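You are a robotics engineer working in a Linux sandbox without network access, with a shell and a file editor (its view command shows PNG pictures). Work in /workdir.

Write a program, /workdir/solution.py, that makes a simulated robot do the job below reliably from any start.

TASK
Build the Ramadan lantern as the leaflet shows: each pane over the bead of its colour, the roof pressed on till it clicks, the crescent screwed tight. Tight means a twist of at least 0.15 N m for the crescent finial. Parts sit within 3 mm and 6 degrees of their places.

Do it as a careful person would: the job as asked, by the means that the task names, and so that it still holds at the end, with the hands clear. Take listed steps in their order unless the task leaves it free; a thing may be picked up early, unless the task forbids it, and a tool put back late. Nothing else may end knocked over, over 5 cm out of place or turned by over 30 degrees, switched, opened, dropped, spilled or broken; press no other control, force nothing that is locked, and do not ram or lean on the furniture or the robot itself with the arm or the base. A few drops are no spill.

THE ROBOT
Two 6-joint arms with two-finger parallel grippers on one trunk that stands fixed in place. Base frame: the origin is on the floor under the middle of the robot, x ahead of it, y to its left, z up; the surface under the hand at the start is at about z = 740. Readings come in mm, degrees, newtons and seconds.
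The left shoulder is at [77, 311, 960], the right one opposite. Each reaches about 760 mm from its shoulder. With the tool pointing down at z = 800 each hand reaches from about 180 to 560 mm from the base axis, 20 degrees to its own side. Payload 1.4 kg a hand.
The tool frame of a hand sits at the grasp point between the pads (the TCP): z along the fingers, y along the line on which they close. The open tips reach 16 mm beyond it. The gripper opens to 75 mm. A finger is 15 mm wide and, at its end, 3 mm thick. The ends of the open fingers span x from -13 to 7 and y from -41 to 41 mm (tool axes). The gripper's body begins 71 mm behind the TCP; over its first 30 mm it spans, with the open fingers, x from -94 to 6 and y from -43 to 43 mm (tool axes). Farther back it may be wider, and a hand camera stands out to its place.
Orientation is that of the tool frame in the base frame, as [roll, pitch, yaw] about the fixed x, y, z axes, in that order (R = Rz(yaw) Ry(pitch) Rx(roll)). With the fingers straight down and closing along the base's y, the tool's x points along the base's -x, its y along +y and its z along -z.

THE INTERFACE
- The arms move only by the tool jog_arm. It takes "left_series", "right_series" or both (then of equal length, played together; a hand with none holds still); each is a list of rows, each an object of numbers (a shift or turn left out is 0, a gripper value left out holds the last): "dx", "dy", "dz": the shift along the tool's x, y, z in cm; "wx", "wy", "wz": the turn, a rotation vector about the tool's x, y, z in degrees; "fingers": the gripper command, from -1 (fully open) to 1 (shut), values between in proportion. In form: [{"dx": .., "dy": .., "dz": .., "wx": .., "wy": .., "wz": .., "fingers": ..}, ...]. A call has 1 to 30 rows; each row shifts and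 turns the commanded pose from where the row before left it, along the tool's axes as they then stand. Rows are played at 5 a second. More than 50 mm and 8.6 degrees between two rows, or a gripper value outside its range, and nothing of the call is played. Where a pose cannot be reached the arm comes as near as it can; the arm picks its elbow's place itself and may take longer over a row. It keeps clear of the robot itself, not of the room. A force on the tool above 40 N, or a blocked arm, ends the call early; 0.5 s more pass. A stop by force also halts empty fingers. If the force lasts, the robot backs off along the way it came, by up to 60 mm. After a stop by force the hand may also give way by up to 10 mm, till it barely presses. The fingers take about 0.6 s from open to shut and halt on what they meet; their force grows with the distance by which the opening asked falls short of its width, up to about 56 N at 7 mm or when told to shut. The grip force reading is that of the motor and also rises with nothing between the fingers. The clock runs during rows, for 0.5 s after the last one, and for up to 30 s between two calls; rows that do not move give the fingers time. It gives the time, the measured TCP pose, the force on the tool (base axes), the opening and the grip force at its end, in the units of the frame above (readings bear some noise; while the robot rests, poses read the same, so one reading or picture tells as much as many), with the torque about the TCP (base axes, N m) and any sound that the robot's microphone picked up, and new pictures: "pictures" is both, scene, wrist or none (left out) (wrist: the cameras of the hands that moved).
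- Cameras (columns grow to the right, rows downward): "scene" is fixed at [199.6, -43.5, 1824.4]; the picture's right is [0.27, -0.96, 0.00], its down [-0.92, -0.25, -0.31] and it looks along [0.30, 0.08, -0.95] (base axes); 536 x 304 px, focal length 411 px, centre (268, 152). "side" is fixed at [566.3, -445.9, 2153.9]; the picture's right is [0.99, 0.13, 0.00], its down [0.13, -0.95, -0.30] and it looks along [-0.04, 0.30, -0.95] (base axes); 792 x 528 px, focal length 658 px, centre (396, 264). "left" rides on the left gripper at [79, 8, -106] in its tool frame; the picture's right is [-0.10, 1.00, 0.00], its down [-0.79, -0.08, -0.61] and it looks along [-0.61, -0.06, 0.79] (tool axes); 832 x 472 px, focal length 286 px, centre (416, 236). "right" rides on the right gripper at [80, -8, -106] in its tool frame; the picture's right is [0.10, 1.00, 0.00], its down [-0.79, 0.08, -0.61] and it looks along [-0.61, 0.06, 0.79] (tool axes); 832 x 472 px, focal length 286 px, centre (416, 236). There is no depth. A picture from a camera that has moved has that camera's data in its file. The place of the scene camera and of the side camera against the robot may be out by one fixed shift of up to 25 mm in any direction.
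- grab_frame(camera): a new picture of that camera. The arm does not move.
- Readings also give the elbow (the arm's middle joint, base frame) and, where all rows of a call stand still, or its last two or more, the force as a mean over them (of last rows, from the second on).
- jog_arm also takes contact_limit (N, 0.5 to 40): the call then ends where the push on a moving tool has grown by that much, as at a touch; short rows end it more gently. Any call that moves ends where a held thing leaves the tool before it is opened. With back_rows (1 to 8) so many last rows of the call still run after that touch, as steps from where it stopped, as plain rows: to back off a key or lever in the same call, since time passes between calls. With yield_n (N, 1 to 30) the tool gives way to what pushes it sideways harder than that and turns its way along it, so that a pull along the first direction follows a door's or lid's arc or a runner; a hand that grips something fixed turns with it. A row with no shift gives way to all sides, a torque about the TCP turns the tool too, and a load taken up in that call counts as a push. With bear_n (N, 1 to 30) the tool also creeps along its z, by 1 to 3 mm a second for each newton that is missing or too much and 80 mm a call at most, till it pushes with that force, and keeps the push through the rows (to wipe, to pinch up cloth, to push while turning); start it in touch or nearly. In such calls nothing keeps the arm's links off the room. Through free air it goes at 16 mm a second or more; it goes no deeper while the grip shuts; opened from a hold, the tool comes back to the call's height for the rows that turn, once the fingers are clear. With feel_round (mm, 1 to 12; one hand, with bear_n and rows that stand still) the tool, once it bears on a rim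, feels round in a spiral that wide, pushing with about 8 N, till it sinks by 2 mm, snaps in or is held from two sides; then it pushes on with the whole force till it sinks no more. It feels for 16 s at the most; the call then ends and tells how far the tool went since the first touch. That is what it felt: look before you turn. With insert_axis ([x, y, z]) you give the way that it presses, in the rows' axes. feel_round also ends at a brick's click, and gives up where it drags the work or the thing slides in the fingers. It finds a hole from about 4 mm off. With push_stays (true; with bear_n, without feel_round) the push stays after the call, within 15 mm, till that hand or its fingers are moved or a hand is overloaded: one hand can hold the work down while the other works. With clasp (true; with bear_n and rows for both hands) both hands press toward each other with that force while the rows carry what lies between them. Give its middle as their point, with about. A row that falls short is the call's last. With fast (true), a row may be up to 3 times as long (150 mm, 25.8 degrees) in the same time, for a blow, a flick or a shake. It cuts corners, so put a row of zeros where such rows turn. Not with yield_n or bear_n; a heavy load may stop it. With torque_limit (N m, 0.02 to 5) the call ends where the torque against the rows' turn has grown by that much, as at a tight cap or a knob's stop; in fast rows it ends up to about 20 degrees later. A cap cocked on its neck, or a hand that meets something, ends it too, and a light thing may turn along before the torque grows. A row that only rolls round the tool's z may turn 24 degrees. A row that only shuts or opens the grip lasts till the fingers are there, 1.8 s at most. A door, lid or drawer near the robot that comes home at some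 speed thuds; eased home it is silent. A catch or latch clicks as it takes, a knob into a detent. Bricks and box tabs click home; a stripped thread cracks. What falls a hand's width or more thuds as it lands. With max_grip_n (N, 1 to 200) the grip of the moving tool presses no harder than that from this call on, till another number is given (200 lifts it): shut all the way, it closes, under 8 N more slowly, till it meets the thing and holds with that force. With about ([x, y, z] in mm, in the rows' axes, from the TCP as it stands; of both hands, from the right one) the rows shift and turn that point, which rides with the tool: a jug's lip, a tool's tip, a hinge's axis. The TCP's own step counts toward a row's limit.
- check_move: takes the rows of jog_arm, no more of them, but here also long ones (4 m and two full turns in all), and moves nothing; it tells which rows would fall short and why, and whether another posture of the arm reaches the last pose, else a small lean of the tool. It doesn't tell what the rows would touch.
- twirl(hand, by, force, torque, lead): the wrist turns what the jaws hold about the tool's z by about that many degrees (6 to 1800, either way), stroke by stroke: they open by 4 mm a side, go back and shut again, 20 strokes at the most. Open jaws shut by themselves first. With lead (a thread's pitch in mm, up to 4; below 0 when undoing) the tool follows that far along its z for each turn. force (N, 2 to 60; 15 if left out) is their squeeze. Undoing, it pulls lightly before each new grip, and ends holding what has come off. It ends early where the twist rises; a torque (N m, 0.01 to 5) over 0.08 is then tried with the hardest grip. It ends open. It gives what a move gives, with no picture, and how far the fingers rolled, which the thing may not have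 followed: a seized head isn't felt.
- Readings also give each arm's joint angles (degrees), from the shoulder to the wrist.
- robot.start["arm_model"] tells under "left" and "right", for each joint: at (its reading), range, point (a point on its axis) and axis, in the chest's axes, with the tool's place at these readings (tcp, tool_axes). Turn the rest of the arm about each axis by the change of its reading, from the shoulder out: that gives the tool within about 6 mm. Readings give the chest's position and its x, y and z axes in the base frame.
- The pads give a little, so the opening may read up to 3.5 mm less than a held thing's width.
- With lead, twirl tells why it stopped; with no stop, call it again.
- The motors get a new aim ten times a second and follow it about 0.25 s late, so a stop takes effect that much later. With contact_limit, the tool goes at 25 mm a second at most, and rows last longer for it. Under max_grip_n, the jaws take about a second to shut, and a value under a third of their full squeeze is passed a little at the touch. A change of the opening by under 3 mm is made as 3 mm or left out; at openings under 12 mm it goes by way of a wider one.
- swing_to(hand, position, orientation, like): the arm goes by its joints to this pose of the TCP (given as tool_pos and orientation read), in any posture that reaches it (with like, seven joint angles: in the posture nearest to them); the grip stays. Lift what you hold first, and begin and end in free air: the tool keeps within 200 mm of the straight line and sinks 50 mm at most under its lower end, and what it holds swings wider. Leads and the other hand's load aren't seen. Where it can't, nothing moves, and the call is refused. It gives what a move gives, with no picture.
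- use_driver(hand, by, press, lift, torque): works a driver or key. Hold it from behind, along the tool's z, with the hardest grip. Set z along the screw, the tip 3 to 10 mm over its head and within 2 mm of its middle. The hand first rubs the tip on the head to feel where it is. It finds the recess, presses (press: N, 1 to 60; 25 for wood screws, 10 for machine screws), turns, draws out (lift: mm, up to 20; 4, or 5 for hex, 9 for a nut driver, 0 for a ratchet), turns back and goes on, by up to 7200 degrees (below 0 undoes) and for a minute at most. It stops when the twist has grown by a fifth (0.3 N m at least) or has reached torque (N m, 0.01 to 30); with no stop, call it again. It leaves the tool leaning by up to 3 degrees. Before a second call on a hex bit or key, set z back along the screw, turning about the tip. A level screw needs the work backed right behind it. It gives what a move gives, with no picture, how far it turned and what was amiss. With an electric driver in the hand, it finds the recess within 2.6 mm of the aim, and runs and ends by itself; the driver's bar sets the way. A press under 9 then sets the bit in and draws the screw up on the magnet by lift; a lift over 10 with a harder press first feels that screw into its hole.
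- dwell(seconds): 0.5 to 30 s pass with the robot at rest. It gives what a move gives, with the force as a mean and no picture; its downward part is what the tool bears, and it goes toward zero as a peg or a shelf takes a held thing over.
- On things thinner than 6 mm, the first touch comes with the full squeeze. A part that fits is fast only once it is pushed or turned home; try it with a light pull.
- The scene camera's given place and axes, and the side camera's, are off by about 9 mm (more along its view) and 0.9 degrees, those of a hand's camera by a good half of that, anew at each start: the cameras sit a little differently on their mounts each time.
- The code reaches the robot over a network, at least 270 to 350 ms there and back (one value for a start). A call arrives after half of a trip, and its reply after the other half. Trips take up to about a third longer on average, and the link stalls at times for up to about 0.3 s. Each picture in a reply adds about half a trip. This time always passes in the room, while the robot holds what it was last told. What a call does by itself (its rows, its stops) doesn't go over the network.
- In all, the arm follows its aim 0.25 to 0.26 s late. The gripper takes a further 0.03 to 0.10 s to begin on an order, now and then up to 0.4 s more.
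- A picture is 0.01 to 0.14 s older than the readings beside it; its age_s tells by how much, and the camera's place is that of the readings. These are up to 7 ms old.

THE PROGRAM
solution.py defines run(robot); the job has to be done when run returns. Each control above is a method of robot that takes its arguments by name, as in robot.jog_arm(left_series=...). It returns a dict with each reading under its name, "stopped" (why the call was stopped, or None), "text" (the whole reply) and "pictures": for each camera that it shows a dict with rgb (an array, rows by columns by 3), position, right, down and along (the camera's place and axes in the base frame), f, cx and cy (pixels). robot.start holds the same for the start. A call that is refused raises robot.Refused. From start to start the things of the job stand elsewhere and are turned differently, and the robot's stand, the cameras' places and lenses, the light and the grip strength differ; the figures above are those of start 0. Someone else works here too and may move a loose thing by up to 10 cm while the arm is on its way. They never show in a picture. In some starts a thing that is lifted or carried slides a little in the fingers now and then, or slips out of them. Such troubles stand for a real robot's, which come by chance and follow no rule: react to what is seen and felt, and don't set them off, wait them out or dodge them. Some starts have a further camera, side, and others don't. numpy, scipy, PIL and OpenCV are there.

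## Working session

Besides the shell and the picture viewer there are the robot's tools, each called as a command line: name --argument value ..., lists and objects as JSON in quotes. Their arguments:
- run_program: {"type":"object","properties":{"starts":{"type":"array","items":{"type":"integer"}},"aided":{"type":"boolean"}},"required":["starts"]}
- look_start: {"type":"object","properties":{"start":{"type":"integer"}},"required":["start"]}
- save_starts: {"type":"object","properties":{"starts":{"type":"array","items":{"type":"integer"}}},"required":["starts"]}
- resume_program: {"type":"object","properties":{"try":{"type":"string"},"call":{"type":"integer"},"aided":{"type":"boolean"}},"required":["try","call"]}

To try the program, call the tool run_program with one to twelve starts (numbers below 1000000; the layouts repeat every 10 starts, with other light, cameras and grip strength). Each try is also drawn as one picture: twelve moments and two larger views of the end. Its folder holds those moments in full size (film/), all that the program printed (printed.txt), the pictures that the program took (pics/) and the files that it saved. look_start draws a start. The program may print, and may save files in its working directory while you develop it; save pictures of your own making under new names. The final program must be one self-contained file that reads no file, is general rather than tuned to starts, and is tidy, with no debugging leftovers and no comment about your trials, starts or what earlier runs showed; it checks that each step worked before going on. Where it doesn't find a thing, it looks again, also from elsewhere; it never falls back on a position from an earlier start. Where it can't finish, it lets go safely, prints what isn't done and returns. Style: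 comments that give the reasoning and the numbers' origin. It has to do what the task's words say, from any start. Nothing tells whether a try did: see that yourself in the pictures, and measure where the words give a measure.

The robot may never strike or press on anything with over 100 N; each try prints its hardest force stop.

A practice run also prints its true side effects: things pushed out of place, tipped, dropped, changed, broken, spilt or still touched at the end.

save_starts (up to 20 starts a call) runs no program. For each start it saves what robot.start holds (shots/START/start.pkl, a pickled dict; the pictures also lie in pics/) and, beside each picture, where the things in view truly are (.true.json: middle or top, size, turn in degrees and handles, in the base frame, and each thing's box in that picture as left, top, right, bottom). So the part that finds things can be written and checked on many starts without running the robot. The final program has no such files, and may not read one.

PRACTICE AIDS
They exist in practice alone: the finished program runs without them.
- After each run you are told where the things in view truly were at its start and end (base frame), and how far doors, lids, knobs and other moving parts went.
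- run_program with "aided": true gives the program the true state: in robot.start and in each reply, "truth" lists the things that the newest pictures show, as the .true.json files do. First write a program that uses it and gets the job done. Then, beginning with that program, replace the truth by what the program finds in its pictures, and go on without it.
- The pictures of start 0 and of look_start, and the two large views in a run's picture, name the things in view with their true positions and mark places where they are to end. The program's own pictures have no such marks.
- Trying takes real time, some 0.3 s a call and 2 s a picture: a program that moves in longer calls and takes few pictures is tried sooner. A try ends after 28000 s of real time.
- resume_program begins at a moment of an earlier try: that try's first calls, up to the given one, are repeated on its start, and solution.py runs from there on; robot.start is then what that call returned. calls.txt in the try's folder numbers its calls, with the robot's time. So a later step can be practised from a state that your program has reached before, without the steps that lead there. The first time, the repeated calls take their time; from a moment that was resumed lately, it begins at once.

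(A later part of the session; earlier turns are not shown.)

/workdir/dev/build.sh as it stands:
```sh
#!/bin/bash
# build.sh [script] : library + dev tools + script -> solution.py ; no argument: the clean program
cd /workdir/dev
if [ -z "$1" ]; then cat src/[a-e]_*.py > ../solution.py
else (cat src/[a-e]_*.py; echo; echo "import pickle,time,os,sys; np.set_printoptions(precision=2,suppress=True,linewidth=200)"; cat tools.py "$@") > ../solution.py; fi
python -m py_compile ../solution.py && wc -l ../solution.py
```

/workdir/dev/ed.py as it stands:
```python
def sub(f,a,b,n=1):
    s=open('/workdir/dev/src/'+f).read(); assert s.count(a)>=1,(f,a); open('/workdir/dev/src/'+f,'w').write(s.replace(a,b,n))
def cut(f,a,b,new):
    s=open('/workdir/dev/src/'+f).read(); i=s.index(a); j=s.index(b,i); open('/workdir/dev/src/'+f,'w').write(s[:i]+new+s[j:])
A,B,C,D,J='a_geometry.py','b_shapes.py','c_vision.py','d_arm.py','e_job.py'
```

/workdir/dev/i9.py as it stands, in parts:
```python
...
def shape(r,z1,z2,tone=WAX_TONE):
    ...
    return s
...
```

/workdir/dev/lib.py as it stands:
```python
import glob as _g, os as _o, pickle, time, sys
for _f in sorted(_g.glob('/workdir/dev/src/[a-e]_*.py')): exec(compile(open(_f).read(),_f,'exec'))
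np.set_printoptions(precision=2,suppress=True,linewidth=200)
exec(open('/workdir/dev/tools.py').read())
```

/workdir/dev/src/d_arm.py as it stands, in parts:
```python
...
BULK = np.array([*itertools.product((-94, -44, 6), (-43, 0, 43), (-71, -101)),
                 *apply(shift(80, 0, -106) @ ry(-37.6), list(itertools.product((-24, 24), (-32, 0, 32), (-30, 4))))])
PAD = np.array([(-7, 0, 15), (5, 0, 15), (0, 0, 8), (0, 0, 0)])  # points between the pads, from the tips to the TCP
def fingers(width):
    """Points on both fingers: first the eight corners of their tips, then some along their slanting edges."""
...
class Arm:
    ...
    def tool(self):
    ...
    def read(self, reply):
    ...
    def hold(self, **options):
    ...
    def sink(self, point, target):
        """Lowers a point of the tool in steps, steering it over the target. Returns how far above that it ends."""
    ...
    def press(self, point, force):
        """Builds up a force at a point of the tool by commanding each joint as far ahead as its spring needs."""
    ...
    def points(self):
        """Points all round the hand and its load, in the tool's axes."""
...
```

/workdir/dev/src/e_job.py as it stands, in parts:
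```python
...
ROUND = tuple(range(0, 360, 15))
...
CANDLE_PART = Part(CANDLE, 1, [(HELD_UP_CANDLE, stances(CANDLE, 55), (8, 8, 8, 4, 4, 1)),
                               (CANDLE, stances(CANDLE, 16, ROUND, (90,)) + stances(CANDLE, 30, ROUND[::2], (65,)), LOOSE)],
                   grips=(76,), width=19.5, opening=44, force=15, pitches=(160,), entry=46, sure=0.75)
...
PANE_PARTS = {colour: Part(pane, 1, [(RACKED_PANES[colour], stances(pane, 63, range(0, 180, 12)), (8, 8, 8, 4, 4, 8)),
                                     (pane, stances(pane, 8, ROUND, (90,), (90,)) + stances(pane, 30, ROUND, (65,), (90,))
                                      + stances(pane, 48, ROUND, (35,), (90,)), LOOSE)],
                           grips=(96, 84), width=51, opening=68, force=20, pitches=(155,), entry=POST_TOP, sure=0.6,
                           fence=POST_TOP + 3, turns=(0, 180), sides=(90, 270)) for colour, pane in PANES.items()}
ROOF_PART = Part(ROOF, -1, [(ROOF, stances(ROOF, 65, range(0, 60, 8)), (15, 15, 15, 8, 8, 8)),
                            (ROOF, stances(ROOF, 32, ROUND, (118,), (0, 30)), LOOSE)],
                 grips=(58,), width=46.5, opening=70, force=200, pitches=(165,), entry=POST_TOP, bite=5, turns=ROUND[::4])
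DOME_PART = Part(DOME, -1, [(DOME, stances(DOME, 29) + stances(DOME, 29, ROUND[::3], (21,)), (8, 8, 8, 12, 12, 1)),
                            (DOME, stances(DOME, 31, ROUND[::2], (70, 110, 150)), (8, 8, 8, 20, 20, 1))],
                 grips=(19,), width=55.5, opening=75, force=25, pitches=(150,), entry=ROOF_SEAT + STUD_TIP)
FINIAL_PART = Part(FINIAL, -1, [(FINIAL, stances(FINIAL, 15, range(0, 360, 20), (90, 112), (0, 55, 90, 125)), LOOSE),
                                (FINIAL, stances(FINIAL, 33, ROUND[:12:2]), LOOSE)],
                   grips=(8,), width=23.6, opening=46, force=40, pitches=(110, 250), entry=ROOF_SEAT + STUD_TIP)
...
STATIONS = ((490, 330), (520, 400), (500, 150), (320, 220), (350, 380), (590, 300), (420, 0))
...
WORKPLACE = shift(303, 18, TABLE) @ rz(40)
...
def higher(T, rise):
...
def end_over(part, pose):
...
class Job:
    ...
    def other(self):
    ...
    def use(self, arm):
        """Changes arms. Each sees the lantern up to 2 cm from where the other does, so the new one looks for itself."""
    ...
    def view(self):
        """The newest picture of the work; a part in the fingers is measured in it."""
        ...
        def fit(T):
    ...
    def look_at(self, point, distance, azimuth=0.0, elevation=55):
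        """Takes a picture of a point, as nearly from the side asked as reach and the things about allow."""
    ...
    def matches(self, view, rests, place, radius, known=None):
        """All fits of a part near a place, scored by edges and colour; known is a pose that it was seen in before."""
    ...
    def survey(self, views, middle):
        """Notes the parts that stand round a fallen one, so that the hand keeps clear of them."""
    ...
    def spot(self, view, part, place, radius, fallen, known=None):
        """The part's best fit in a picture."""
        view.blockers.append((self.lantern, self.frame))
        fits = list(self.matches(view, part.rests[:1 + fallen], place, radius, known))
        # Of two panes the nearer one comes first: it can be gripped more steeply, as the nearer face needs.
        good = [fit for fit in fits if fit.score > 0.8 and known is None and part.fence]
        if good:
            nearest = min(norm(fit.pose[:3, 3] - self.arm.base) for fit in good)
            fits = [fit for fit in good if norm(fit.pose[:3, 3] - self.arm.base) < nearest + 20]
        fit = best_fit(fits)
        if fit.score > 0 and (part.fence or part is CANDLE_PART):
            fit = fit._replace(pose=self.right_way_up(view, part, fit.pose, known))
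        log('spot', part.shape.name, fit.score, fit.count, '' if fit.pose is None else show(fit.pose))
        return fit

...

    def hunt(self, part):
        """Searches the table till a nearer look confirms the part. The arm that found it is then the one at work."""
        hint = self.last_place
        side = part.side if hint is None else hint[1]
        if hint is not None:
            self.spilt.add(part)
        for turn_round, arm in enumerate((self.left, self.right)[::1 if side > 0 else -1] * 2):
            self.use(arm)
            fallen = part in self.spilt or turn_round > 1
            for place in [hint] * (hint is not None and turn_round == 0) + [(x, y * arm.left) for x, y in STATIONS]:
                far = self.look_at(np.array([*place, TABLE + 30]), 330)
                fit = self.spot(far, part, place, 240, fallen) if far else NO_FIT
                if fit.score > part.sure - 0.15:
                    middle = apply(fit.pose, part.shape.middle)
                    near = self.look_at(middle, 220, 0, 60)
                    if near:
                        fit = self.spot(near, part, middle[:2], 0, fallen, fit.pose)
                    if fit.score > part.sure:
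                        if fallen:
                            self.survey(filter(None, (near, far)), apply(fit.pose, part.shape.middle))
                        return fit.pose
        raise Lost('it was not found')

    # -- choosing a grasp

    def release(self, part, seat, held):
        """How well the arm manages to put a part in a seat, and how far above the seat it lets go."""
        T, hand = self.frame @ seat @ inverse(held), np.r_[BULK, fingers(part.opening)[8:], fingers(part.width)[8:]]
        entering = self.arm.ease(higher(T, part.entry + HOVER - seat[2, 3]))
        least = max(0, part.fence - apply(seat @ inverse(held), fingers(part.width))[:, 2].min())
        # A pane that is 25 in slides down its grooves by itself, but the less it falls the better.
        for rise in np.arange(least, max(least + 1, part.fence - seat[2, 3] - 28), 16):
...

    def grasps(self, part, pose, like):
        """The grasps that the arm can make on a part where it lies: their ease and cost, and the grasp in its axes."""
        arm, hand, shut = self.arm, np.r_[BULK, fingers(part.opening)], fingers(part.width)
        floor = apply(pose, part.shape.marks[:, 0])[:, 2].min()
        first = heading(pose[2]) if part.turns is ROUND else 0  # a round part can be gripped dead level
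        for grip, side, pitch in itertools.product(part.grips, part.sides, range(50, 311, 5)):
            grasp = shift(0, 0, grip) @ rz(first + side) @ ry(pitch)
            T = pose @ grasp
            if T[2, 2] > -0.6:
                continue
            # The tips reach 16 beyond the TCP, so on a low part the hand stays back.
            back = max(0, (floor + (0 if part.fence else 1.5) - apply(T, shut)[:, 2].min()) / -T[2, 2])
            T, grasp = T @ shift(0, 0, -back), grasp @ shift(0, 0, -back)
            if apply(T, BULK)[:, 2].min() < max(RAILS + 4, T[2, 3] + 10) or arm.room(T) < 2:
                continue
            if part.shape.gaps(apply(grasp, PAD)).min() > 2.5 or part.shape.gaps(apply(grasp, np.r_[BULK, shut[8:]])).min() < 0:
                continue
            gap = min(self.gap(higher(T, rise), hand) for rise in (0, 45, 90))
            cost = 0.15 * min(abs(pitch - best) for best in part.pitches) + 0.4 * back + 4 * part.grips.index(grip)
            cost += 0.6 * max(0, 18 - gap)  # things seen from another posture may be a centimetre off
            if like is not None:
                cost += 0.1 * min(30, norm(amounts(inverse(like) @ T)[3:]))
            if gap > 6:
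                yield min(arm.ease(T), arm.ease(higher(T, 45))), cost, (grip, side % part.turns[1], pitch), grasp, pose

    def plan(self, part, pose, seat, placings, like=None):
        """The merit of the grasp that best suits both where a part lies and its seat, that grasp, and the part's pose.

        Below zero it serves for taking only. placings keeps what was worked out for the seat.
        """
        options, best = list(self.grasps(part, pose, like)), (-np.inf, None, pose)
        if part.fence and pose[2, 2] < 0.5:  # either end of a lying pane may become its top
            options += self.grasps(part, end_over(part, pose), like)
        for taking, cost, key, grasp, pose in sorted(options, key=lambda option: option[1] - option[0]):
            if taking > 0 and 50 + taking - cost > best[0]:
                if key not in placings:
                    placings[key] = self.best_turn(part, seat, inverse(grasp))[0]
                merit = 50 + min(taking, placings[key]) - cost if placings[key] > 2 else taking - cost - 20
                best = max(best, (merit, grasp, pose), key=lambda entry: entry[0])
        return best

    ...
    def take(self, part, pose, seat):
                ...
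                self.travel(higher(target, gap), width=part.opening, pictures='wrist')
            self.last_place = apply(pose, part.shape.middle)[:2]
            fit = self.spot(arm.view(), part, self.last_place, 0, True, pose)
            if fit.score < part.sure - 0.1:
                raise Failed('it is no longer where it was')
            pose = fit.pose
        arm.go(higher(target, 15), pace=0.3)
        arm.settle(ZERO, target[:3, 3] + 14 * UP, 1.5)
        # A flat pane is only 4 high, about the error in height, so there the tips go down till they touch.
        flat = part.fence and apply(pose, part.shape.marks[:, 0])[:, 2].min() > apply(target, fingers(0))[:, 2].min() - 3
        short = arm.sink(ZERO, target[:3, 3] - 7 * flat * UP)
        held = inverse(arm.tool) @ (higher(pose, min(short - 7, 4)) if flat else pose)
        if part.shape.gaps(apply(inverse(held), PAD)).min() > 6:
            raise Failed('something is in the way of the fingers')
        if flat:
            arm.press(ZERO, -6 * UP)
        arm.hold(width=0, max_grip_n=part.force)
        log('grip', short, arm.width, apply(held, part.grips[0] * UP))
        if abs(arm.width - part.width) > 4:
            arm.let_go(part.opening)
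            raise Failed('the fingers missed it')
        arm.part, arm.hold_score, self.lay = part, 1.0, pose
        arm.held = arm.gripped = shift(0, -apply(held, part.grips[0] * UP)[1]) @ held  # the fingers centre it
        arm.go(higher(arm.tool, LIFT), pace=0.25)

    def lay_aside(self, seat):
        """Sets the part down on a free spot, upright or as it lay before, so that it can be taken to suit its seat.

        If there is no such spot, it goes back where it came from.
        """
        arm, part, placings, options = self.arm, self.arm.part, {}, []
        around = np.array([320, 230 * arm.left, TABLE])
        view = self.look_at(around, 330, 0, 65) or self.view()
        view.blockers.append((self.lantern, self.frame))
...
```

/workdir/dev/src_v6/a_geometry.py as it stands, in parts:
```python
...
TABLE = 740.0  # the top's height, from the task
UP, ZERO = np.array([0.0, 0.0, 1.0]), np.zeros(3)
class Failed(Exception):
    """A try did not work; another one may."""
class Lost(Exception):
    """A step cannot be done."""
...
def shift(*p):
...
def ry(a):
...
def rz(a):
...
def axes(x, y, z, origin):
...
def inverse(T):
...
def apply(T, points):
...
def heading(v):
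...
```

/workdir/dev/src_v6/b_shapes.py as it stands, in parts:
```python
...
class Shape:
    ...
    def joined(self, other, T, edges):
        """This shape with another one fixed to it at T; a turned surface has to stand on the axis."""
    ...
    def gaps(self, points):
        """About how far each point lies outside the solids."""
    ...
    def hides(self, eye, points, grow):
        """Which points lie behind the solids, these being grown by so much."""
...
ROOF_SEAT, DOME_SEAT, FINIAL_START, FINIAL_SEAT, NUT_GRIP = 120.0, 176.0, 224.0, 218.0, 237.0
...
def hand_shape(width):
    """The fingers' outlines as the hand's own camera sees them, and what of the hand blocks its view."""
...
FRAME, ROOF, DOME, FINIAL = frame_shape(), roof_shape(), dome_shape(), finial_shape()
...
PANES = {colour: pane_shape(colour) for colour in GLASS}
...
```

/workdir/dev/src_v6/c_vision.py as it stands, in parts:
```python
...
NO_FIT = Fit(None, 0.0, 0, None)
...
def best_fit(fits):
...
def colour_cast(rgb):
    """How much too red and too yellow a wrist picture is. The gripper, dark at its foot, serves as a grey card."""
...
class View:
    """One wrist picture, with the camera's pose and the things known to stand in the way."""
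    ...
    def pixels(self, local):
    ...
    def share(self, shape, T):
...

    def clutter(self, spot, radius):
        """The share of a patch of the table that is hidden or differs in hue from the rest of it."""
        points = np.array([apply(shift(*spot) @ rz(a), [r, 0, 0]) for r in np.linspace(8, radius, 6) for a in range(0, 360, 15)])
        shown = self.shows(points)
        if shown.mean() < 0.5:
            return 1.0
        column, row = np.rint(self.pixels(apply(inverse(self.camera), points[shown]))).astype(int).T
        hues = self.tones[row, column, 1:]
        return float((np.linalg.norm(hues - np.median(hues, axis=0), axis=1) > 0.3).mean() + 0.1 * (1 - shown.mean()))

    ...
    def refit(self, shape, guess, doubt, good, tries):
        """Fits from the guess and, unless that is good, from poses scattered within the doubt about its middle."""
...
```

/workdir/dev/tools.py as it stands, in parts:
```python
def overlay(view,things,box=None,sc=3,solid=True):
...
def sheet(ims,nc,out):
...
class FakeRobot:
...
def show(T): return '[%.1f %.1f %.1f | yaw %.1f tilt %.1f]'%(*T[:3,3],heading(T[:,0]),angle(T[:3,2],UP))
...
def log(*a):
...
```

View /workdir/pics/m.png

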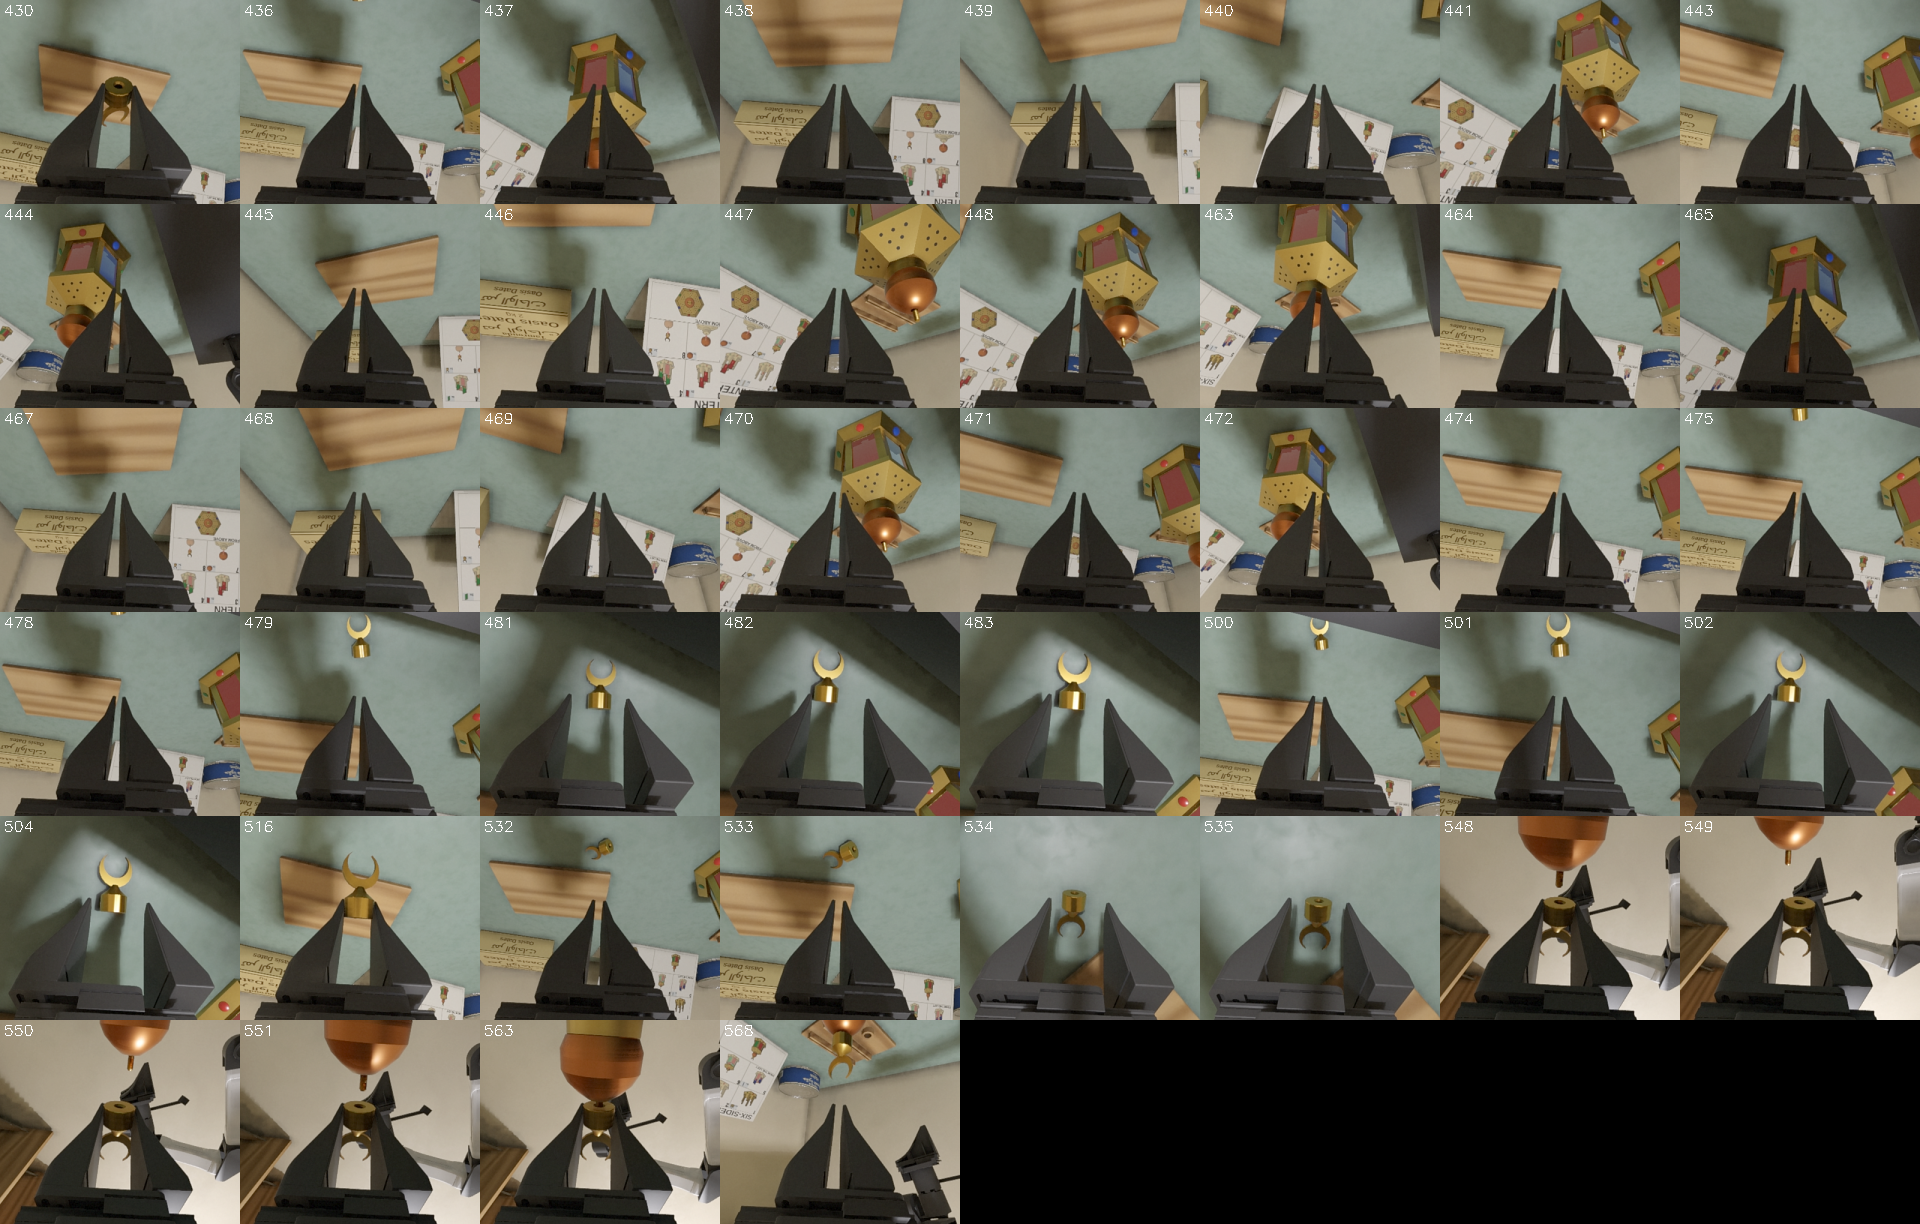

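```bash
cd /workdir/dev; cat ../runs/034_start153/pics/436_right.json; cat > k1.py <<'EOF'
from lib import *
import json
def load(run,n,side='right'):
    j=json.load(open('/workdir/runs/%s/pics/%03d_%s.json'%(run,n,side))); rgb=cv2.imread('/workdir/runs/%s/pics/%03d_%s.png'%(run,n,side))[...,::-1].copy()
    cam=axes(j['right'],j['down'],j['along'],j['position']); return View(dict(rgb=rgb,f=j['f'],cx=j['cx'],cy=j['cy']),cam,colour_cast(rgb))
st=pickle.load(open('../shots/203/start.pkl','rb')); job=Job(FakeRobot(st))
L=FRAME.joined(ROOF,shift(0,0,ROOF_SEAT),True).joined(DOME,shift(0,0,DOME_SEAT),True)
for k in range(6): L=L.joined(PANES['red'],rz(60*k)@shift(0,52,24),False)
job.lantern=L; job.frame=shift(316,32,740)@rz(-18); job.top=218
ims=[]
for n in (436,443,464,474):
    v=load('034_start153',n)
    f=v.refit(L,job.frame,(25,25,25,4,4,4),.85,30); print('lantern',f.score,f.count,show(f.pose))
    v.camera=job.frame@inverse(f.pose)@v.camera
    v.blockers=[(hand_shape(6),v.camera@inverse(job.right.mount)),(L,job.frame)]
    t=time.time(); F=sorted(job.matches(v,FINIAL_PART.rests,(320,-220),240),key=lambda f:-f.score); print(time.time()-t)
    for f in F[:7]: print('  ',round(f.score,2),f.count,show(f.pose),v.share(FINIAL,f.pose))
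    ims.append(overlay(v,[(FINIAL,f.pose) for f in F[:4]],(0,0,832,472),1))
sheet(ims,2,'../pics/m.png')
EOF
python k1.py
```

```text
{"position": [109.3, -290.4, 1037.9], "right": [-0.2124, 0.9772, 0.0062], "down": [0.5411, 0.1123, 0.8335], "along": [0.8137, 0.1803, -0.5526], "f": 286.2, "cx": 416.0, "cy": 236.0, "age_s": 0.039}lantern 0.8377091415768594 662 [329.5 36.8 746.8 | yaw -19.6 tilt 2.0]
3.776362180709839
   0.66 92 [330.4 -42.1 755.7 | yaw 53.9 tilt 5.6] 0.47058823529411764
   0.64 72 [238.6 7.9 769.7 | yaw 173.6 tilt 115.5] 0.7142857142857143
   0.61 98 [259.3 -17.2 755.5 | yaw -119.9 tilt 77.0] 0.6
   0.58 83 [249.1 8.9 748.5 | yaw 124.7 tilt 15.0] 0.6875
   0.57 84 [284.1 -29.0 747.1 | yaw -4.8 tilt 18.4] 0.7647058823529411
   0.55 81 [259.0 -39.0 771.3 | yaw 104.1 tilt 124.1] 0.75
   0.55 87 [288.5 -32.9 749.0 | yaw 154.7 tilt 13.1] 0.7368421052631579
lantern 0.8548253640646476 659 [328.0 38.5 746.0 | yaw -19.8 tilt 2.2]
2.2859015464782715
   0.58 92 [326.5 -44.8 748.0 | yaw 51.3 tilt 5.6] 0.875
   0.57 77 [262.6 -36.2 769.8 | yaw 101.4 tilt 125.7] 1.0
   0.55 88 [288.3 -33.3 749.9 | yaw 152.6 tilt 11.5] 0.7368421052631579
   0.55 92 [326.9 -44.4 747.7 | yaw 52.2 tilt 7.3] 0.8823529411764706
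   0.52 69 [261.9 -36.6 769.6 | yaw 73.6 tilt 117.5] 0.7857142857142857
   0.51 101 [305.3 -39.4 749.4 | yaw 173.9 tilt 10.6] 0.7777777777777778
   0.5 63 [261.3 -40.0 771.3 | yaw 79.0 tilt 121.8] 0.75
lantern 0.8365085641761091 660 [330.9 36.7 747.1 | yaw -19.9 tilt 2.1]
4.556079387664795
   0.63 72 [238.4 7.9 770.2 | yaw 171.6 tilt 119.2] 0.7142857142857143
   0.59 86 [284.9 -29.2 746.7 | yaw -8.7 tilt 15.8] 0.75
   0.58 87 [289.1 -32.4 748.9 | yaw 150.9 tilt 14.7] 0.7368421052631579
   0.57 76 [259.4 -38.5 771.7 | yaw 99.2 tilt 123.3] 1.0
   0.57 79 [308.0 -56.5 770.2 | yaw 174.2 tilt 120.6] 0.42857142857142855
   0.56 92 [260.0 -15.1 753.5 | yaw -114.3 tilt 74.1] 0.5333333333333333
   0.55 92 [327.6 -44.3 747.9 | yaw 49.8 tilt 7.8] 0.875
lantern 0.8417226304789723 663 [330.9 37.7 748.0 | yaw -19.9 tilt 2.3]
4.78217887878418
   0.63 91 [260.6 -15.4 754.9 | yaw -122.0 tilt 80.1] 0.6
   0.62 73 [239.2 8.5 768.8 | yaw 175.5 tilt 114.1] 0.7142857142857143
   0.56 84 [284.1 -29.0 747.1 | yaw -7.7 tilt 19.1] 0.7647058823529411
   0.56 66 [259.7 -39.9 771.2 | yaw 74.7 tilt 120.0] 1.0
   0.55 78 [290.9 -30.5 746.8 | yaw 131.6 tilt 20.4] 0.6470588235294118
   0.54 85 [288.9 -32.5 748.5 | yaw 149.5 tilt 13.8] 0.7368421052631579
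   0.54 86 [253.8 -6.1 746.2 | yaw 116.0 tilt 6.9] 0.7142857142857143
```

```bash
cd /workdir/runs; for d in 03[23]_*; do echo "$d: $(sed -n '/===== finial/,$p' $d/out.txt | grep -E ' (grip|plan|turn) |aside -?[0-9.]+ \[[0-9. ]+\|' | awk '{ $1=""; print}' | grep -v plan | tr '\n' ';' | cut -c1-260)"; done; sed -n '/===== finial/,$p' 033_start146/out.txt | head -24
```

```text
032_start134: 
032_start140: 
032_start141: 
032_start142: 
032_start143: 
032_start144: 
032_start145: 
032_start146: 
032_start147: 
032_start148: 
032_start149: 
032_start150: 
033_start134:  grip 10.39 24.1 [ 8.06 -0.29 12.75]; turn 8.1 0;
033_start141:  grip 3.26 24.1 [-0.77 -0.97 3.34]; turn 8.18 0; turn 6.46 0; turn 6.95 0; turn 6.91 0; turn 6.25 0;
033_start142:  grip -0.31 24.3 [-0.29 0.56 4.31]; turn 17.55 0;
033_start145:  grip 9.06 24.1 [-3.42 0.03 14.26]; turn 13.99 0;
033_start146:  grip 10.57 23.6 [ 3.61 0.03 16.71]; turn 14.13 0; turn 14.13 0;
033_start149:  grip 3.21 23.8 [-2.29 -2.61 2.47]; turn 10.16 0; turn 7.72 0; turn 7.22 0; turn 0.78 0; grip 0.14 24.1 [-0.59 -0.79 5.36]; turn 17.38 0;
#329 ===== finial
#330 spot finial 0.78 92 [428.6 -522.5 746.5 | yaw -130.3 tilt 89.4]
#331 spot finial 0.91 108 [429.1 -520.6 749.6 | yaw -130.9 tilt 91.1]
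#331 plan 60.67 110.0 [-54.45  -2.02  12.13   3.18  -8.49  10.05]
#332 spot finial 0.8 109 [429.7 -517.7 753.5 | yaw -130.5 tilt 90.2]
#332 plan 60.55 110.0 [ 3.32  1.76 -1.3   0.07  1.33 -0.51]
#333 spot finial 0.76 106 [429.9 -517.1 754.0 | yaw -130.1 tilt 90.3]
#333 plan 60.61 110.0 [ 1.22  0.37 -0.45  0.21  0.05 -0.4 ]
#341 grip 10.57 23.6 [ 3.61  0.03 16.71]
#342 turn 14.13 0
#344 TEXT right hand out of reach, approached as far as the arm can: row 1 (row 1: joint 4 at its end (1 is at the shoulder); short by 10.0 mm and 3.0 degrees)
finial: the arm fell short; trying again
#346 turn 14.13 0
#348 crept [-0.01  0.11 -0.13  0.24  0.02  0.19]
#348 held 0.67 90 True [ 0.69 -0.09  1.63  0.07 -2.39  0.18]
#348 aside 191.93 [-26.4  -30.05   3.  ]
#350 crept [0. 0. 0. 0. 0. 0.]
#350 held 0.64 92 True [ 0.64  0.07  2.47  0.19  3.71 -0.23]
#350 lantern 0.82 225 [318.2 22.8 742.4 | yaw -18.9 tilt 1.2]
#350 aside 122.54 [-9.83 64.25  3.  ]
#351 held 0.65 92 True [ 0.75  0.06  2.27  0.34  3.63 -0.02]
#351 lantern 0.84 238 [317.7 21.7 743.4 | yaw -19.1 tilt 1.0]
#353 crept [-0.01  0.09 -0.14  0.24  0.02  0.17]
#353 held 0.65 90 True [ 0.72 -0.04  2.11  0.23  3.12  0.1 ]
```

```bash
cd /workdir/runs/034_start153; python - <<'EOF'
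import cv2,numpy as np,glob,json
ims=[]
for n in (412,413,414,430,483,504,516,535,548):
    im=cv2.imread('pics/%d_right.png'%n); im=(255*(im/255.)**.7).astype(np.uint8)[110:290,316:516]; im=cv2.resize(im,None,fx=2,fy=2,interpolation=cv2.INTER_CUBIC); cv2.putText(im,str(n),(3,15),0,.5,(255,255,255)); ims.append(im)
while len(ims)%5: ims.append(0*ims[0])
cv2.imwrite('/workdir/pics/m.png',np.vstack([np.hstack(ims[i:i+5]) for i in range(0,len(ims),5)]))
EOF
```

```text
(no output)
```

View /workdir/pics/m.png

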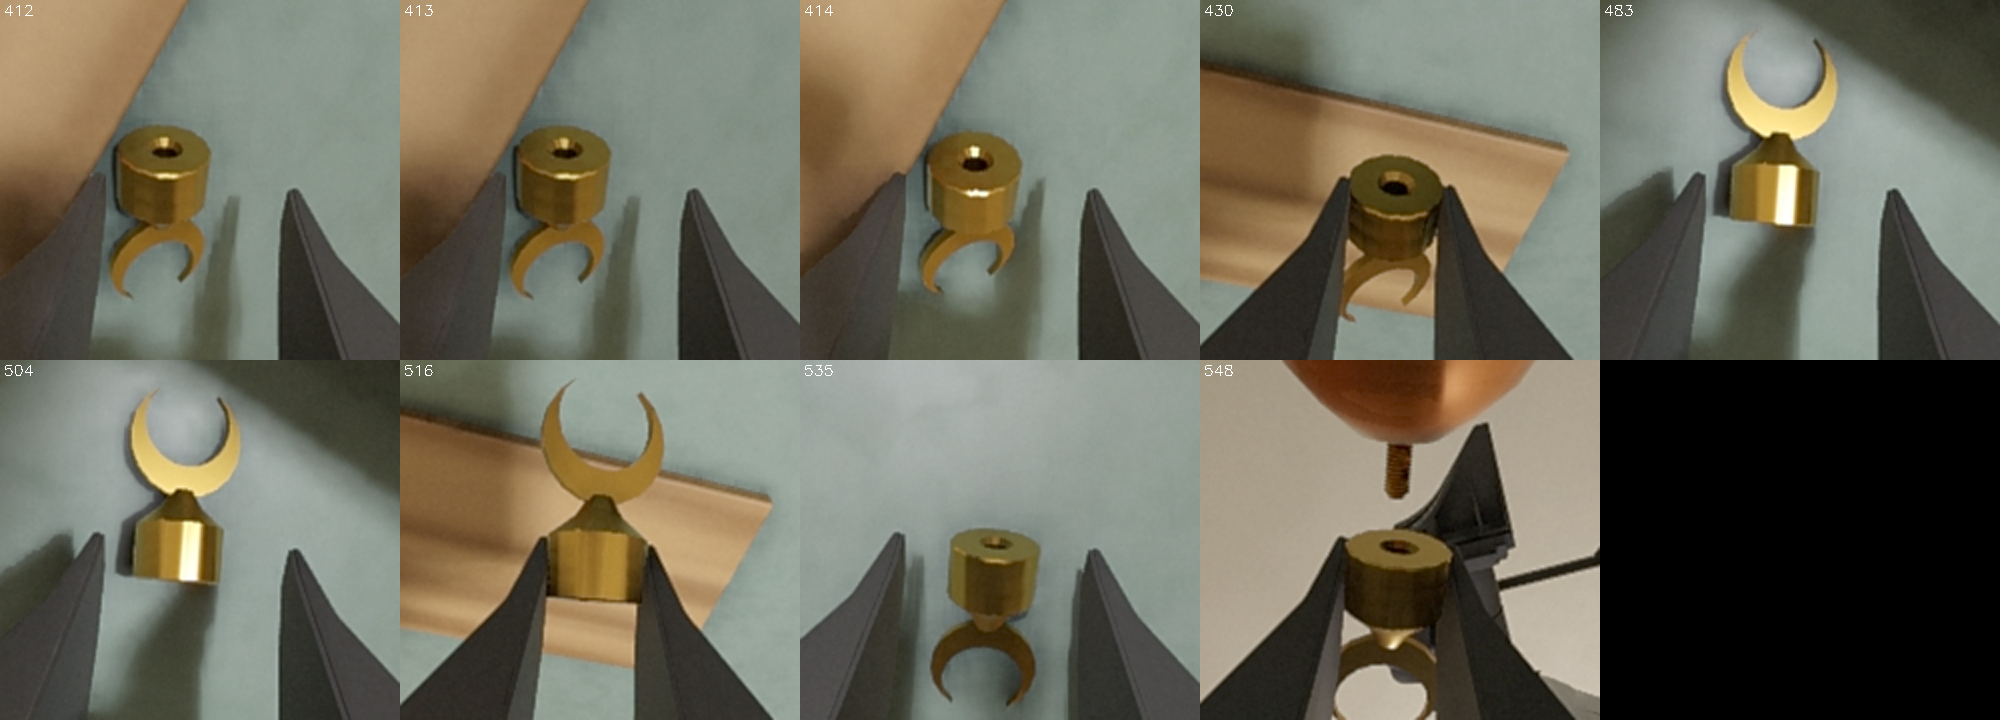

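```bash
cd /workdir/dev; cat > k2.py <<'EOF'
exec(open('k1.py').read().split("st=pickle")[0])
st=pickle.load(open('../shots/203/start.pkl','rb')); job=Job(FakeRobot(st)); ims=[]
for n in (430,516,548):
    v=load('034_start153',n); tool=v.camera@inverse(job.right.mount); hand=hand_shape(24)
    f=best_fit(v.fit(hand,tool@shift(x,y,z),8,(6,6,6,.4,.4,.4),solid=False) for x in (-4,4) for y in (-5,0,5) for z in (-5,5)); tool=f.pose; print('hand',f.score)
    v.blockers=[(hand,tool)]
    F=[v.fit(FINIAL,tool@shift(0,0,z)@inverse(shift(0,0,8)@rz(s)@ry(p)),5,(5,2,5,3,15,15)) for z in (4,10,16) for s in range(0,180,30) for p in (*range(70,140,15),*range(230,300,15))]
    f=best_fit(f for f in F if f.count>70); H=inverse(tool)@f.pose; print(n,f.score,f.count,apply(H,8*UP),H[:3,2])
    ims.append(overlay(v,[(FINIAL,f.pose),(hand,tool)],(316,100,516,290),3))
sheet(ims,3,'../pics/m.png')
EOF
python k2.py
```

```text
hand 0.8675264877416291
430 0.6195497742943451 82 [ 2.01 -1.13  5.6 ] [ 0.68  0.03 -0.73]
hand 0.871097854820819
516 0.7404005067178846 74 [-3.35  0.38 18.04] [ 0.9  -0.01  0.43]
hand 0.7625288946333887
548 0.8927201300685298 79 [-0.14  0.3   5.25] [-0.99  0.   -0.14]
```

```bash
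cd /workdir/dev; python - <<'EOF'
from ed import *
cut(J,"        # A flat pane is only 4 high","        log('grip'","""        held = self.reach_down(part, pose, target)
        arm.hold(width=0, max_grip_n=part.force)
""")
sub(J,"        log('grip', short, arm.width,","        log('grip', arm.width,")
sub(J,"""    def lay_aside(self, seat):""","""    def reach_down(self, part, pose, target):
        \"\"\"Lowers the open fingers round a part. Returns where that then lies in the tool's axes.\"\"\"
        arm = self.arm
        # A part that lies is hardly higher than the error in height, so there the tips go on till they touch.
        low = apply(pose, part.shape.marks[:, 0])[:, 2].min() > apply(target, fingers(0))[:, 2].min() - 4
        extra = 8 * (low and part is not DOME_PART)
        short = arm.sink(ZERO, target[:3, 3] - extra * UP) - extra
        # A finger may have landed on a board's edge; close beside the part it gets past that.
        for aside in (0, 5, -5) * low:
            if short > 5:
                arm.hold(width=part.width + 7)
                short = arm.sink(ZERO, apply(target, [0, aside, 0]) - extra * UP) - extra
        log('short', short, low)
        held = inverse(arm.tool) @ higher(pose, min(short, 4) * (extra > 0))
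        if part.shape.gaps(apply(inverse(held), PAD)).min() > 6:
            raise Failed('something is in the way of the fingers')
        if low and part.fence:  # a flat pane is only 3 thick
            arm.press(ZERO, -6 * UP)
        return held

    def lay_aside(self, seat):""")
sub(C,"""    def clutter(self""","""    def blank(self, shape, T):
        \"\"\"Takes the colours of a known thing out of the picture, so that none of it passes for another thing.\"\"\"
        row, column = np.nonzero(self.paints.any(0))
        seen = inverse(T) @ self.camera
        far = 1500 * np.c_[(np.c_[column, row] - self.centre) / self.f, np.ones(len(row))]
        covered = shape.hides(seen[:3, 3], apply(seen, far), 3)
        self.paints[:, row[covered], column[covered]] = False
        self.blockers.append((shape, T))

    def clutter(self""")
sub(J,"""        view.blockers.append((self.lantern, self.frame))
        fits = list(""","""        lantern = view.refit(self.lantern, self.frame, (12, 12, 12, 2, 2, 3), good=0.65, tries=6)
        view.blank(self.lantern, lantern.pose if lantern.score > 0.6 and lantern.count > 100 else self.frame)
        fits = list(""")
s=open('k1.py').read().replace("(L,job.frame)]","]; t=time.time(); v.blank(L,job.frame); print('blank',time.time()-t)"); open('k1.py','w').write(s)
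EOF
python k1.py | cut -c1-80
cat > k3.py <<'EOF'
from lib import *
st=pickle.load(open('../shots/203/start.pkl','rb')); job=Job(FakeRobot(st)); job.frame=WORKPLACE
rng=np.random.default_rng(0)
for part,rest,pick in ((FINIAL_PART,0,lambda T:abs(T[2,2])<.1),(PANE_PARTS['red'],1,lambda T:abs(T[2,2])<.1),(CANDLE_PART,1,lambda T:abs(T[2,2])<.1),(ROOF_PART,1,lambda T:True),(DOME_PART,1,lambda T:True)):
    P=[T for T in part.rests[rest][1] if pick(T)]; print(part.shape.name,'y=',list(range(0,-651,-80)))
    for x in (190,230,280,350,450,550,620,680):
        row=[]
        for y in range(0,-651,-80):
            if math.hypot(x-303,y-18)<110: row.append(' '); continue
            ok=0
            for k in range(6):
                T=shift(x,y)@P[rng.integers(len(P))]; T=higher(T,TABLE-apply(T,part.shape.marks[:,0])[:,2].min())
                g=False
                for arm in (job.right,job.left):
                    job.arm=arm; g=g or any(o[0]>0 for TT in ([T,end_over(part,T)] if part.fence else [T]) for o in job.grasps(part,TT,None))
                ok+=g
            row.append(str(ok))
        print(x,' '.join(row),flush=True)
EOF
timeout 560 python k3.py
```

```text
lantern 0.8377091415768594 662 [329.5 36.8 746.8 | yaw -19.6 tilt 2.0]
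blank 2.324246406555176
3.719125270843506
   0.59 101 [222.8 -270.3 744.6 | yaw 148.9 tilt 7.3] 0.45
   0.58 109 [225.8 -270.9 738.8 | yaw 17.7 tilt 6.2] 0.3888888888888889
   0.57 101 [226.0 -272.1 739.0 | yaw 58.0 tilt 10.7] 0.42105263157894735
   0.55 101 [223.4 -271.0 745.1 | yaw -12.7 tilt 10.0] 0.3888888888888889
   0.54 83 [217.9 -273.0 755.5 | yaw 86.1 tilt 129.3] 0.42857142857142855
   0.54 101 [221.2 -269.3 748.5 | yaw 137.0 tilt 11.7] 0.55
   0.53 101 [226.2 -273.7 740.4 | yaw 88.7 tilt 16.7] 0.47368421052631576
lantern 0.8548253640646476 659 [328.0 38.5 746.0 | yaw -19.8 tilt 2.2]
blank 2.4778411388397217
3.08392071723938
   0.25 54 [210.3 -269.6 764.9 | yaw 139.7 tilt 107.2] 0.3333333333333333
   0.17 50 [210.8 -274.1 766.7 | yaw 179.1 tilt 114.0] 0.2857142857142857
   0.13 49 [215.6 -289.1 765.8 | yaw 145.6 tilt 117.9] 0.2857142857142857
   0.13 45 [211.5 -276.5 766.9 | yaw 121.5 tilt 125.2] 0.25
   0.04 89 [252.7 -279.1 765.6 | yaw -15.9 tilt 127.5] 0.07142857142857142
   0.0 47 [208.7 -264.9 765.6 | yaw 95.8 tilt 115.6] 0.0
   0.0 48 [211.4 -277.6 766.4 | yaw -144.7 tilt 115.3] 0.0
lantern 0.8365085641761091 660 [330.9 36.7 747.1 | yaw -19.9 tilt 2.1]
blank 2.0145680904388428
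2.658945322036743
   0.68 72 [187.8 -282.3 757.6 | yaw -132.4 tilt 97.6] 0.4166666666666667
   0.65 83 [232.1 -268.1 755.1 | yaw -73.0 tilt 105.3] 0.3333333333333333
   0.65 100 [224.0 -272.1 745.7 | yaw 22.5 tilt 13.0] 0.4444444444444444
   0.62 100 [224.4 -272.2 743.6 | yaw 12.5 tilt 9.2] 0.4444444444444444
   0.61 101 [223.6 -271.2 745.2 | yaw 147.2 tilt 10.8] 0.45
   0.56 101 [223.1 -271.1 743.7 | yaw -20.1 tilt 5.3] 0.42105263157894735
   0.55 101 [226.4 -272.6 738.6 | yaw 87.4 tilt 12.2] 0.5
lantern 0.8417226304789723 663 [330.9 37.7 748.0 | yaw -19.9 tilt 2.3]
blank 2.1626524925231934
3.5645759105682373
   0.64 101 [225.3 -271.6 735.1 | yaw 18.6 tilt 13.0] 0.4444444444444444
   0.62 111 [226.0 -272.0 743.4 | yaw 27.8 tilt 15.9] 0.4444444444444444
   0.62 101 [226.9 -272.4 737.6 | yaw 59.9 tilt 11.9] 0.47368421052631576
   0.61 83 [229.7 -268.7 762.5 | yaw -74.6 tilt 109.9] 0.3333333333333333
   0.61 101 [227.1 -272.4 736.1 | yaw 62.0 tilt 11.1] 0.5
   0.59 80 [218.7 -273.2 755.5 | yaw 91.4 tilt 135.8] 0.5714285714285714
   0.56 101 [226.9 -272.8 737.4 | yaw 88.4 tilt 13.2] 0.5
finial y= [0, -80, -160, -240, -320, -400, -480, -560, -640]
190 1 2 5 5 5 4 4 3 5
230   5 6 6 6 6 6 6 6
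280     6 6 6 6 6 6 6
350     6 6 6 6 6 6 6
450 6 6 6 6 6 6 6 6 6
550 6 6 6 6 6 6 6 6 6
620 6 6 6 6 6 6 6 6 5
680 6 4 4 6 4 5 3 1 1
red pane y= [0, -80, -160, -240, -320, -400, -480, -560, -640]
190 0 3 4 6 5 6 4 6 6
230   4 6 6 6 6 6 6 6
280     6 6 6 6 6 6 6
350     6 6 6 6 6 6 6
450 5 6 6 6 6 6 6 6 6
550 6 6 6 6 6 6 6 4 3
620 5 5 5 4 4 4 4 5 1
680 0 0 2 1 2 1 0 0 0
candle y= [0, -80, -160, -240, -320, -400, -480, -560, -640]
190 0 3 4 3 5 6 5 3 6
230   0 6 4 4 6 4 5 6
280     6 6 6 6 6 6 6
350     6 6 6 6 6 6 6
450 6 6 6 6 6 6 6 6 6
550 6 6 6 6 6 6 6 6 6
620 6 6 6 6 6 6 6 6 4
680 4 6 5 6 4 5 5 4 3
roof y= [0, -80, -160, -240, -320, -400, -480, -560, -640]
190 0 1 1 0 4 4 2 3 2
230   2 6 5 6 6 4 4 3
280     6 6 6 5 4 6 6
350     6 6 6 6 6 6 6
450 5 6 6 6 6 6 6 6 6
550 6 6 5 6 6 6 6 5 4
620 6 6 6 6 5 6 6 5 3
680 0 1 5 2 3 2 3 0 0
dome y= [0, -80, -160, -240, -320, -400, -480, -560, -640]
190 0 0 4 3 4 2 3 3 3
230   3 6 5 6 6 6 5 6
280     6 6 6 6 6 6 6
350     6 6 6 6 6 6 6
450 6 6 6 6 6 6 6 6 6
550 6 6 6 6 5 6 5 5 5
620 6 6 5 6 5 6 6 6 2
680 2 3 5 4 5 4 2 2 0
```

```bash
cd /workdir/dev; python - <<'EOF'
from ed import *
cut(C,"        row, column = np.nonzero(self.paints.any(0))","        self.blockers.append((shape, T))","""        local = apply(inverse(self.camera) @ T, shape.points())
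        outline = self.pixels(local[local[:, 2] > 30]).astype(np.int32)
        if len(outline):
            covered = cv2.fillConvexPoly(np.zeros(self.rgb.shape[:2], np.uint8), cv2.convexHull(outline), 1)
            self.paints[:, cv2.dilate(covered, np.ones((5, 5))) > 0] = False
""")
cut(J,"    def hunt(self, part):","    # -- choosing a grasp",'''    def look_for(self, part, place, fallen):
        """Looks round a place from afar, and again from near by if something there is like the part."""
        far = self.look_at(np.array([*place, TABLE + 30]), 330)
        fit = self.spot(far, part, place, 240, fallen) if far else NO_FIT
        if fit.score < part.sure - 0.15:
            return None
        middle = apply(fit.pose, part.shape.middle)
        near = self.look_at(middle, 220, 0, 60)
        if near:
            fit = self.spot(near, part, middle[:2], 60 * fallen, fallen, fit.pose)
        if fit.score < part.sure:
            return None
        if fallen:
            self.survey(filter(None, (near, far)), apply(fit.pose, part.shape.middle))
        return fit.pose

    def hunt(self, part):
        """Searches the table with one arm after the other. The one that finds the part in its reach stays at work."""
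        side, seen = part.side, False
        if self.last_place is not None:
            side = self.last_place[1]
            self.spilt.add(part)
        for turn_round, arm in enumerate((self.left, self.right)[::1 if side > 0 else -1] * 2):
            self.use(arm)
            for place in [self.last_place] * (self.last_place is not None) + [(x, y * arm.left) for x, y in STATIONS]:
                pose = self.look_for(part, place, part in self.spilt or turn_round > 1)
                if pose is not None:
                    if any(ease > 0 for ease, *_ in self.grasps(part, pose)):
                        return pose
                    self.last_place, seen = apply(pose, part.shape.middle)[:2], True
                    break
        raise Failed('it lies out of reach') if seen else Lost('it was not found')

''')
cut(J,"    def grasps(self, part, pose, like):","        for grip, side, pitch in",'''    def grasps(self, part, pose, like=None):
        """The grasps that the arm can make on a part where it lies: ease, cost, kind, the grasp in its axes, its pose."""
        yield from self.grasps_from_above(part, pose, like)
        if part.fence and pose[2, 2] < 0.5:  # either end of a lying pane may become its top
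            yield from self.grasps_from_above(part, end_over(part, pose), like)

    def grasps_from_above(self, part, pose, like):
        arm, hand, shut = self.arm, np.r_[BULK, fingers(part.opening)], fingers(part.width)
        floor = apply(pose, part.shape.marks[:, 0])[:, 2].min()
        first = heading(pose[2]) if part.turns is ROUND else 0  # a round part can be gripped dead level
''')
sub(J,"""        options, best = list(self.grasps(part, pose, like)), (-np.inf, None, pose)
        if part.fence and pose[2, 2] < 0.5:  # either end of a lying pane may become its top
            options += self.grasps(part, end_over(part, pose), like)
""","""        options, best = self.grasps(part, pose, like), (-np.inf, None, pose)
""")
EOF
python k1.py | cut -c1-80 | head -12
cat > x_d1.py <<'EOF'
_S=int(os.getcwd().split('start')[-1]) if 'start' in os.getcwd() else 0
_k=_S%1000; MODES=[0,1,2,2]
if _S<1000: DROPS={}
elif _S<2000: DROPS={'candle':1,'red pane':1,'green pane':1,'blue pane':1,'roof':1,'dome':1,'finial':1}
elif _S<3000: DROPS={('red pane','green pane','blue pane')[_k%3]:1,('candle','roof','dome','finial')[_k%4]:1}
elif _S<4000: DROPS={'red pane':1,'green pane':1,'blue pane':1}
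elif _S<5000: DROPS={'candle':1,'roof':1,'dome':1,'finial':1}
if DROPS: Job.screw_tight=lambda job: None
EOF
./build.sh x_full.py x_drop.py x_d1.py
```

```text
lantern 0.8377091415768594 662 [329.5 36.8 746.8 | yaw -19.6 tilt 2.0]
blank 0.0012044906616210938
2.848223924636841
   0.59 101 [222.8 -270.3 744.6 | yaw 148.9 tilt 7.3] 0.45
   0.58 109 [225.8 -270.9 738.8 | yaw 17.7 tilt 6.2] 0.3888888888888889
   0.57 101 [226.0 -272.1 739.0 | yaw 58.0 tilt 10.7] 0.42105263157894735
   0.55 101 [223.4 -271.0 745.1 | yaw -12.7 tilt 10.0] 0.3888888888888889
   0.54 83 [217.9 -273.0 755.5 | yaw 86.1 tilt 129.3] 0.42857142857142855
   0.54 101 [221.2 -269.3 748.5 | yaw 137.0 tilt 11.7] 0.55
   0.53 101 [226.2 -273.7 740.4 | yaw 88.7 tilt 16.7] 0.47368421052631576
lantern 0.8548253640646476 659 [328.0 38.5 746.0 | yaw -19.8 tilt 2.2]
blank 0.001837015151977539
2008 ../solution.py
```

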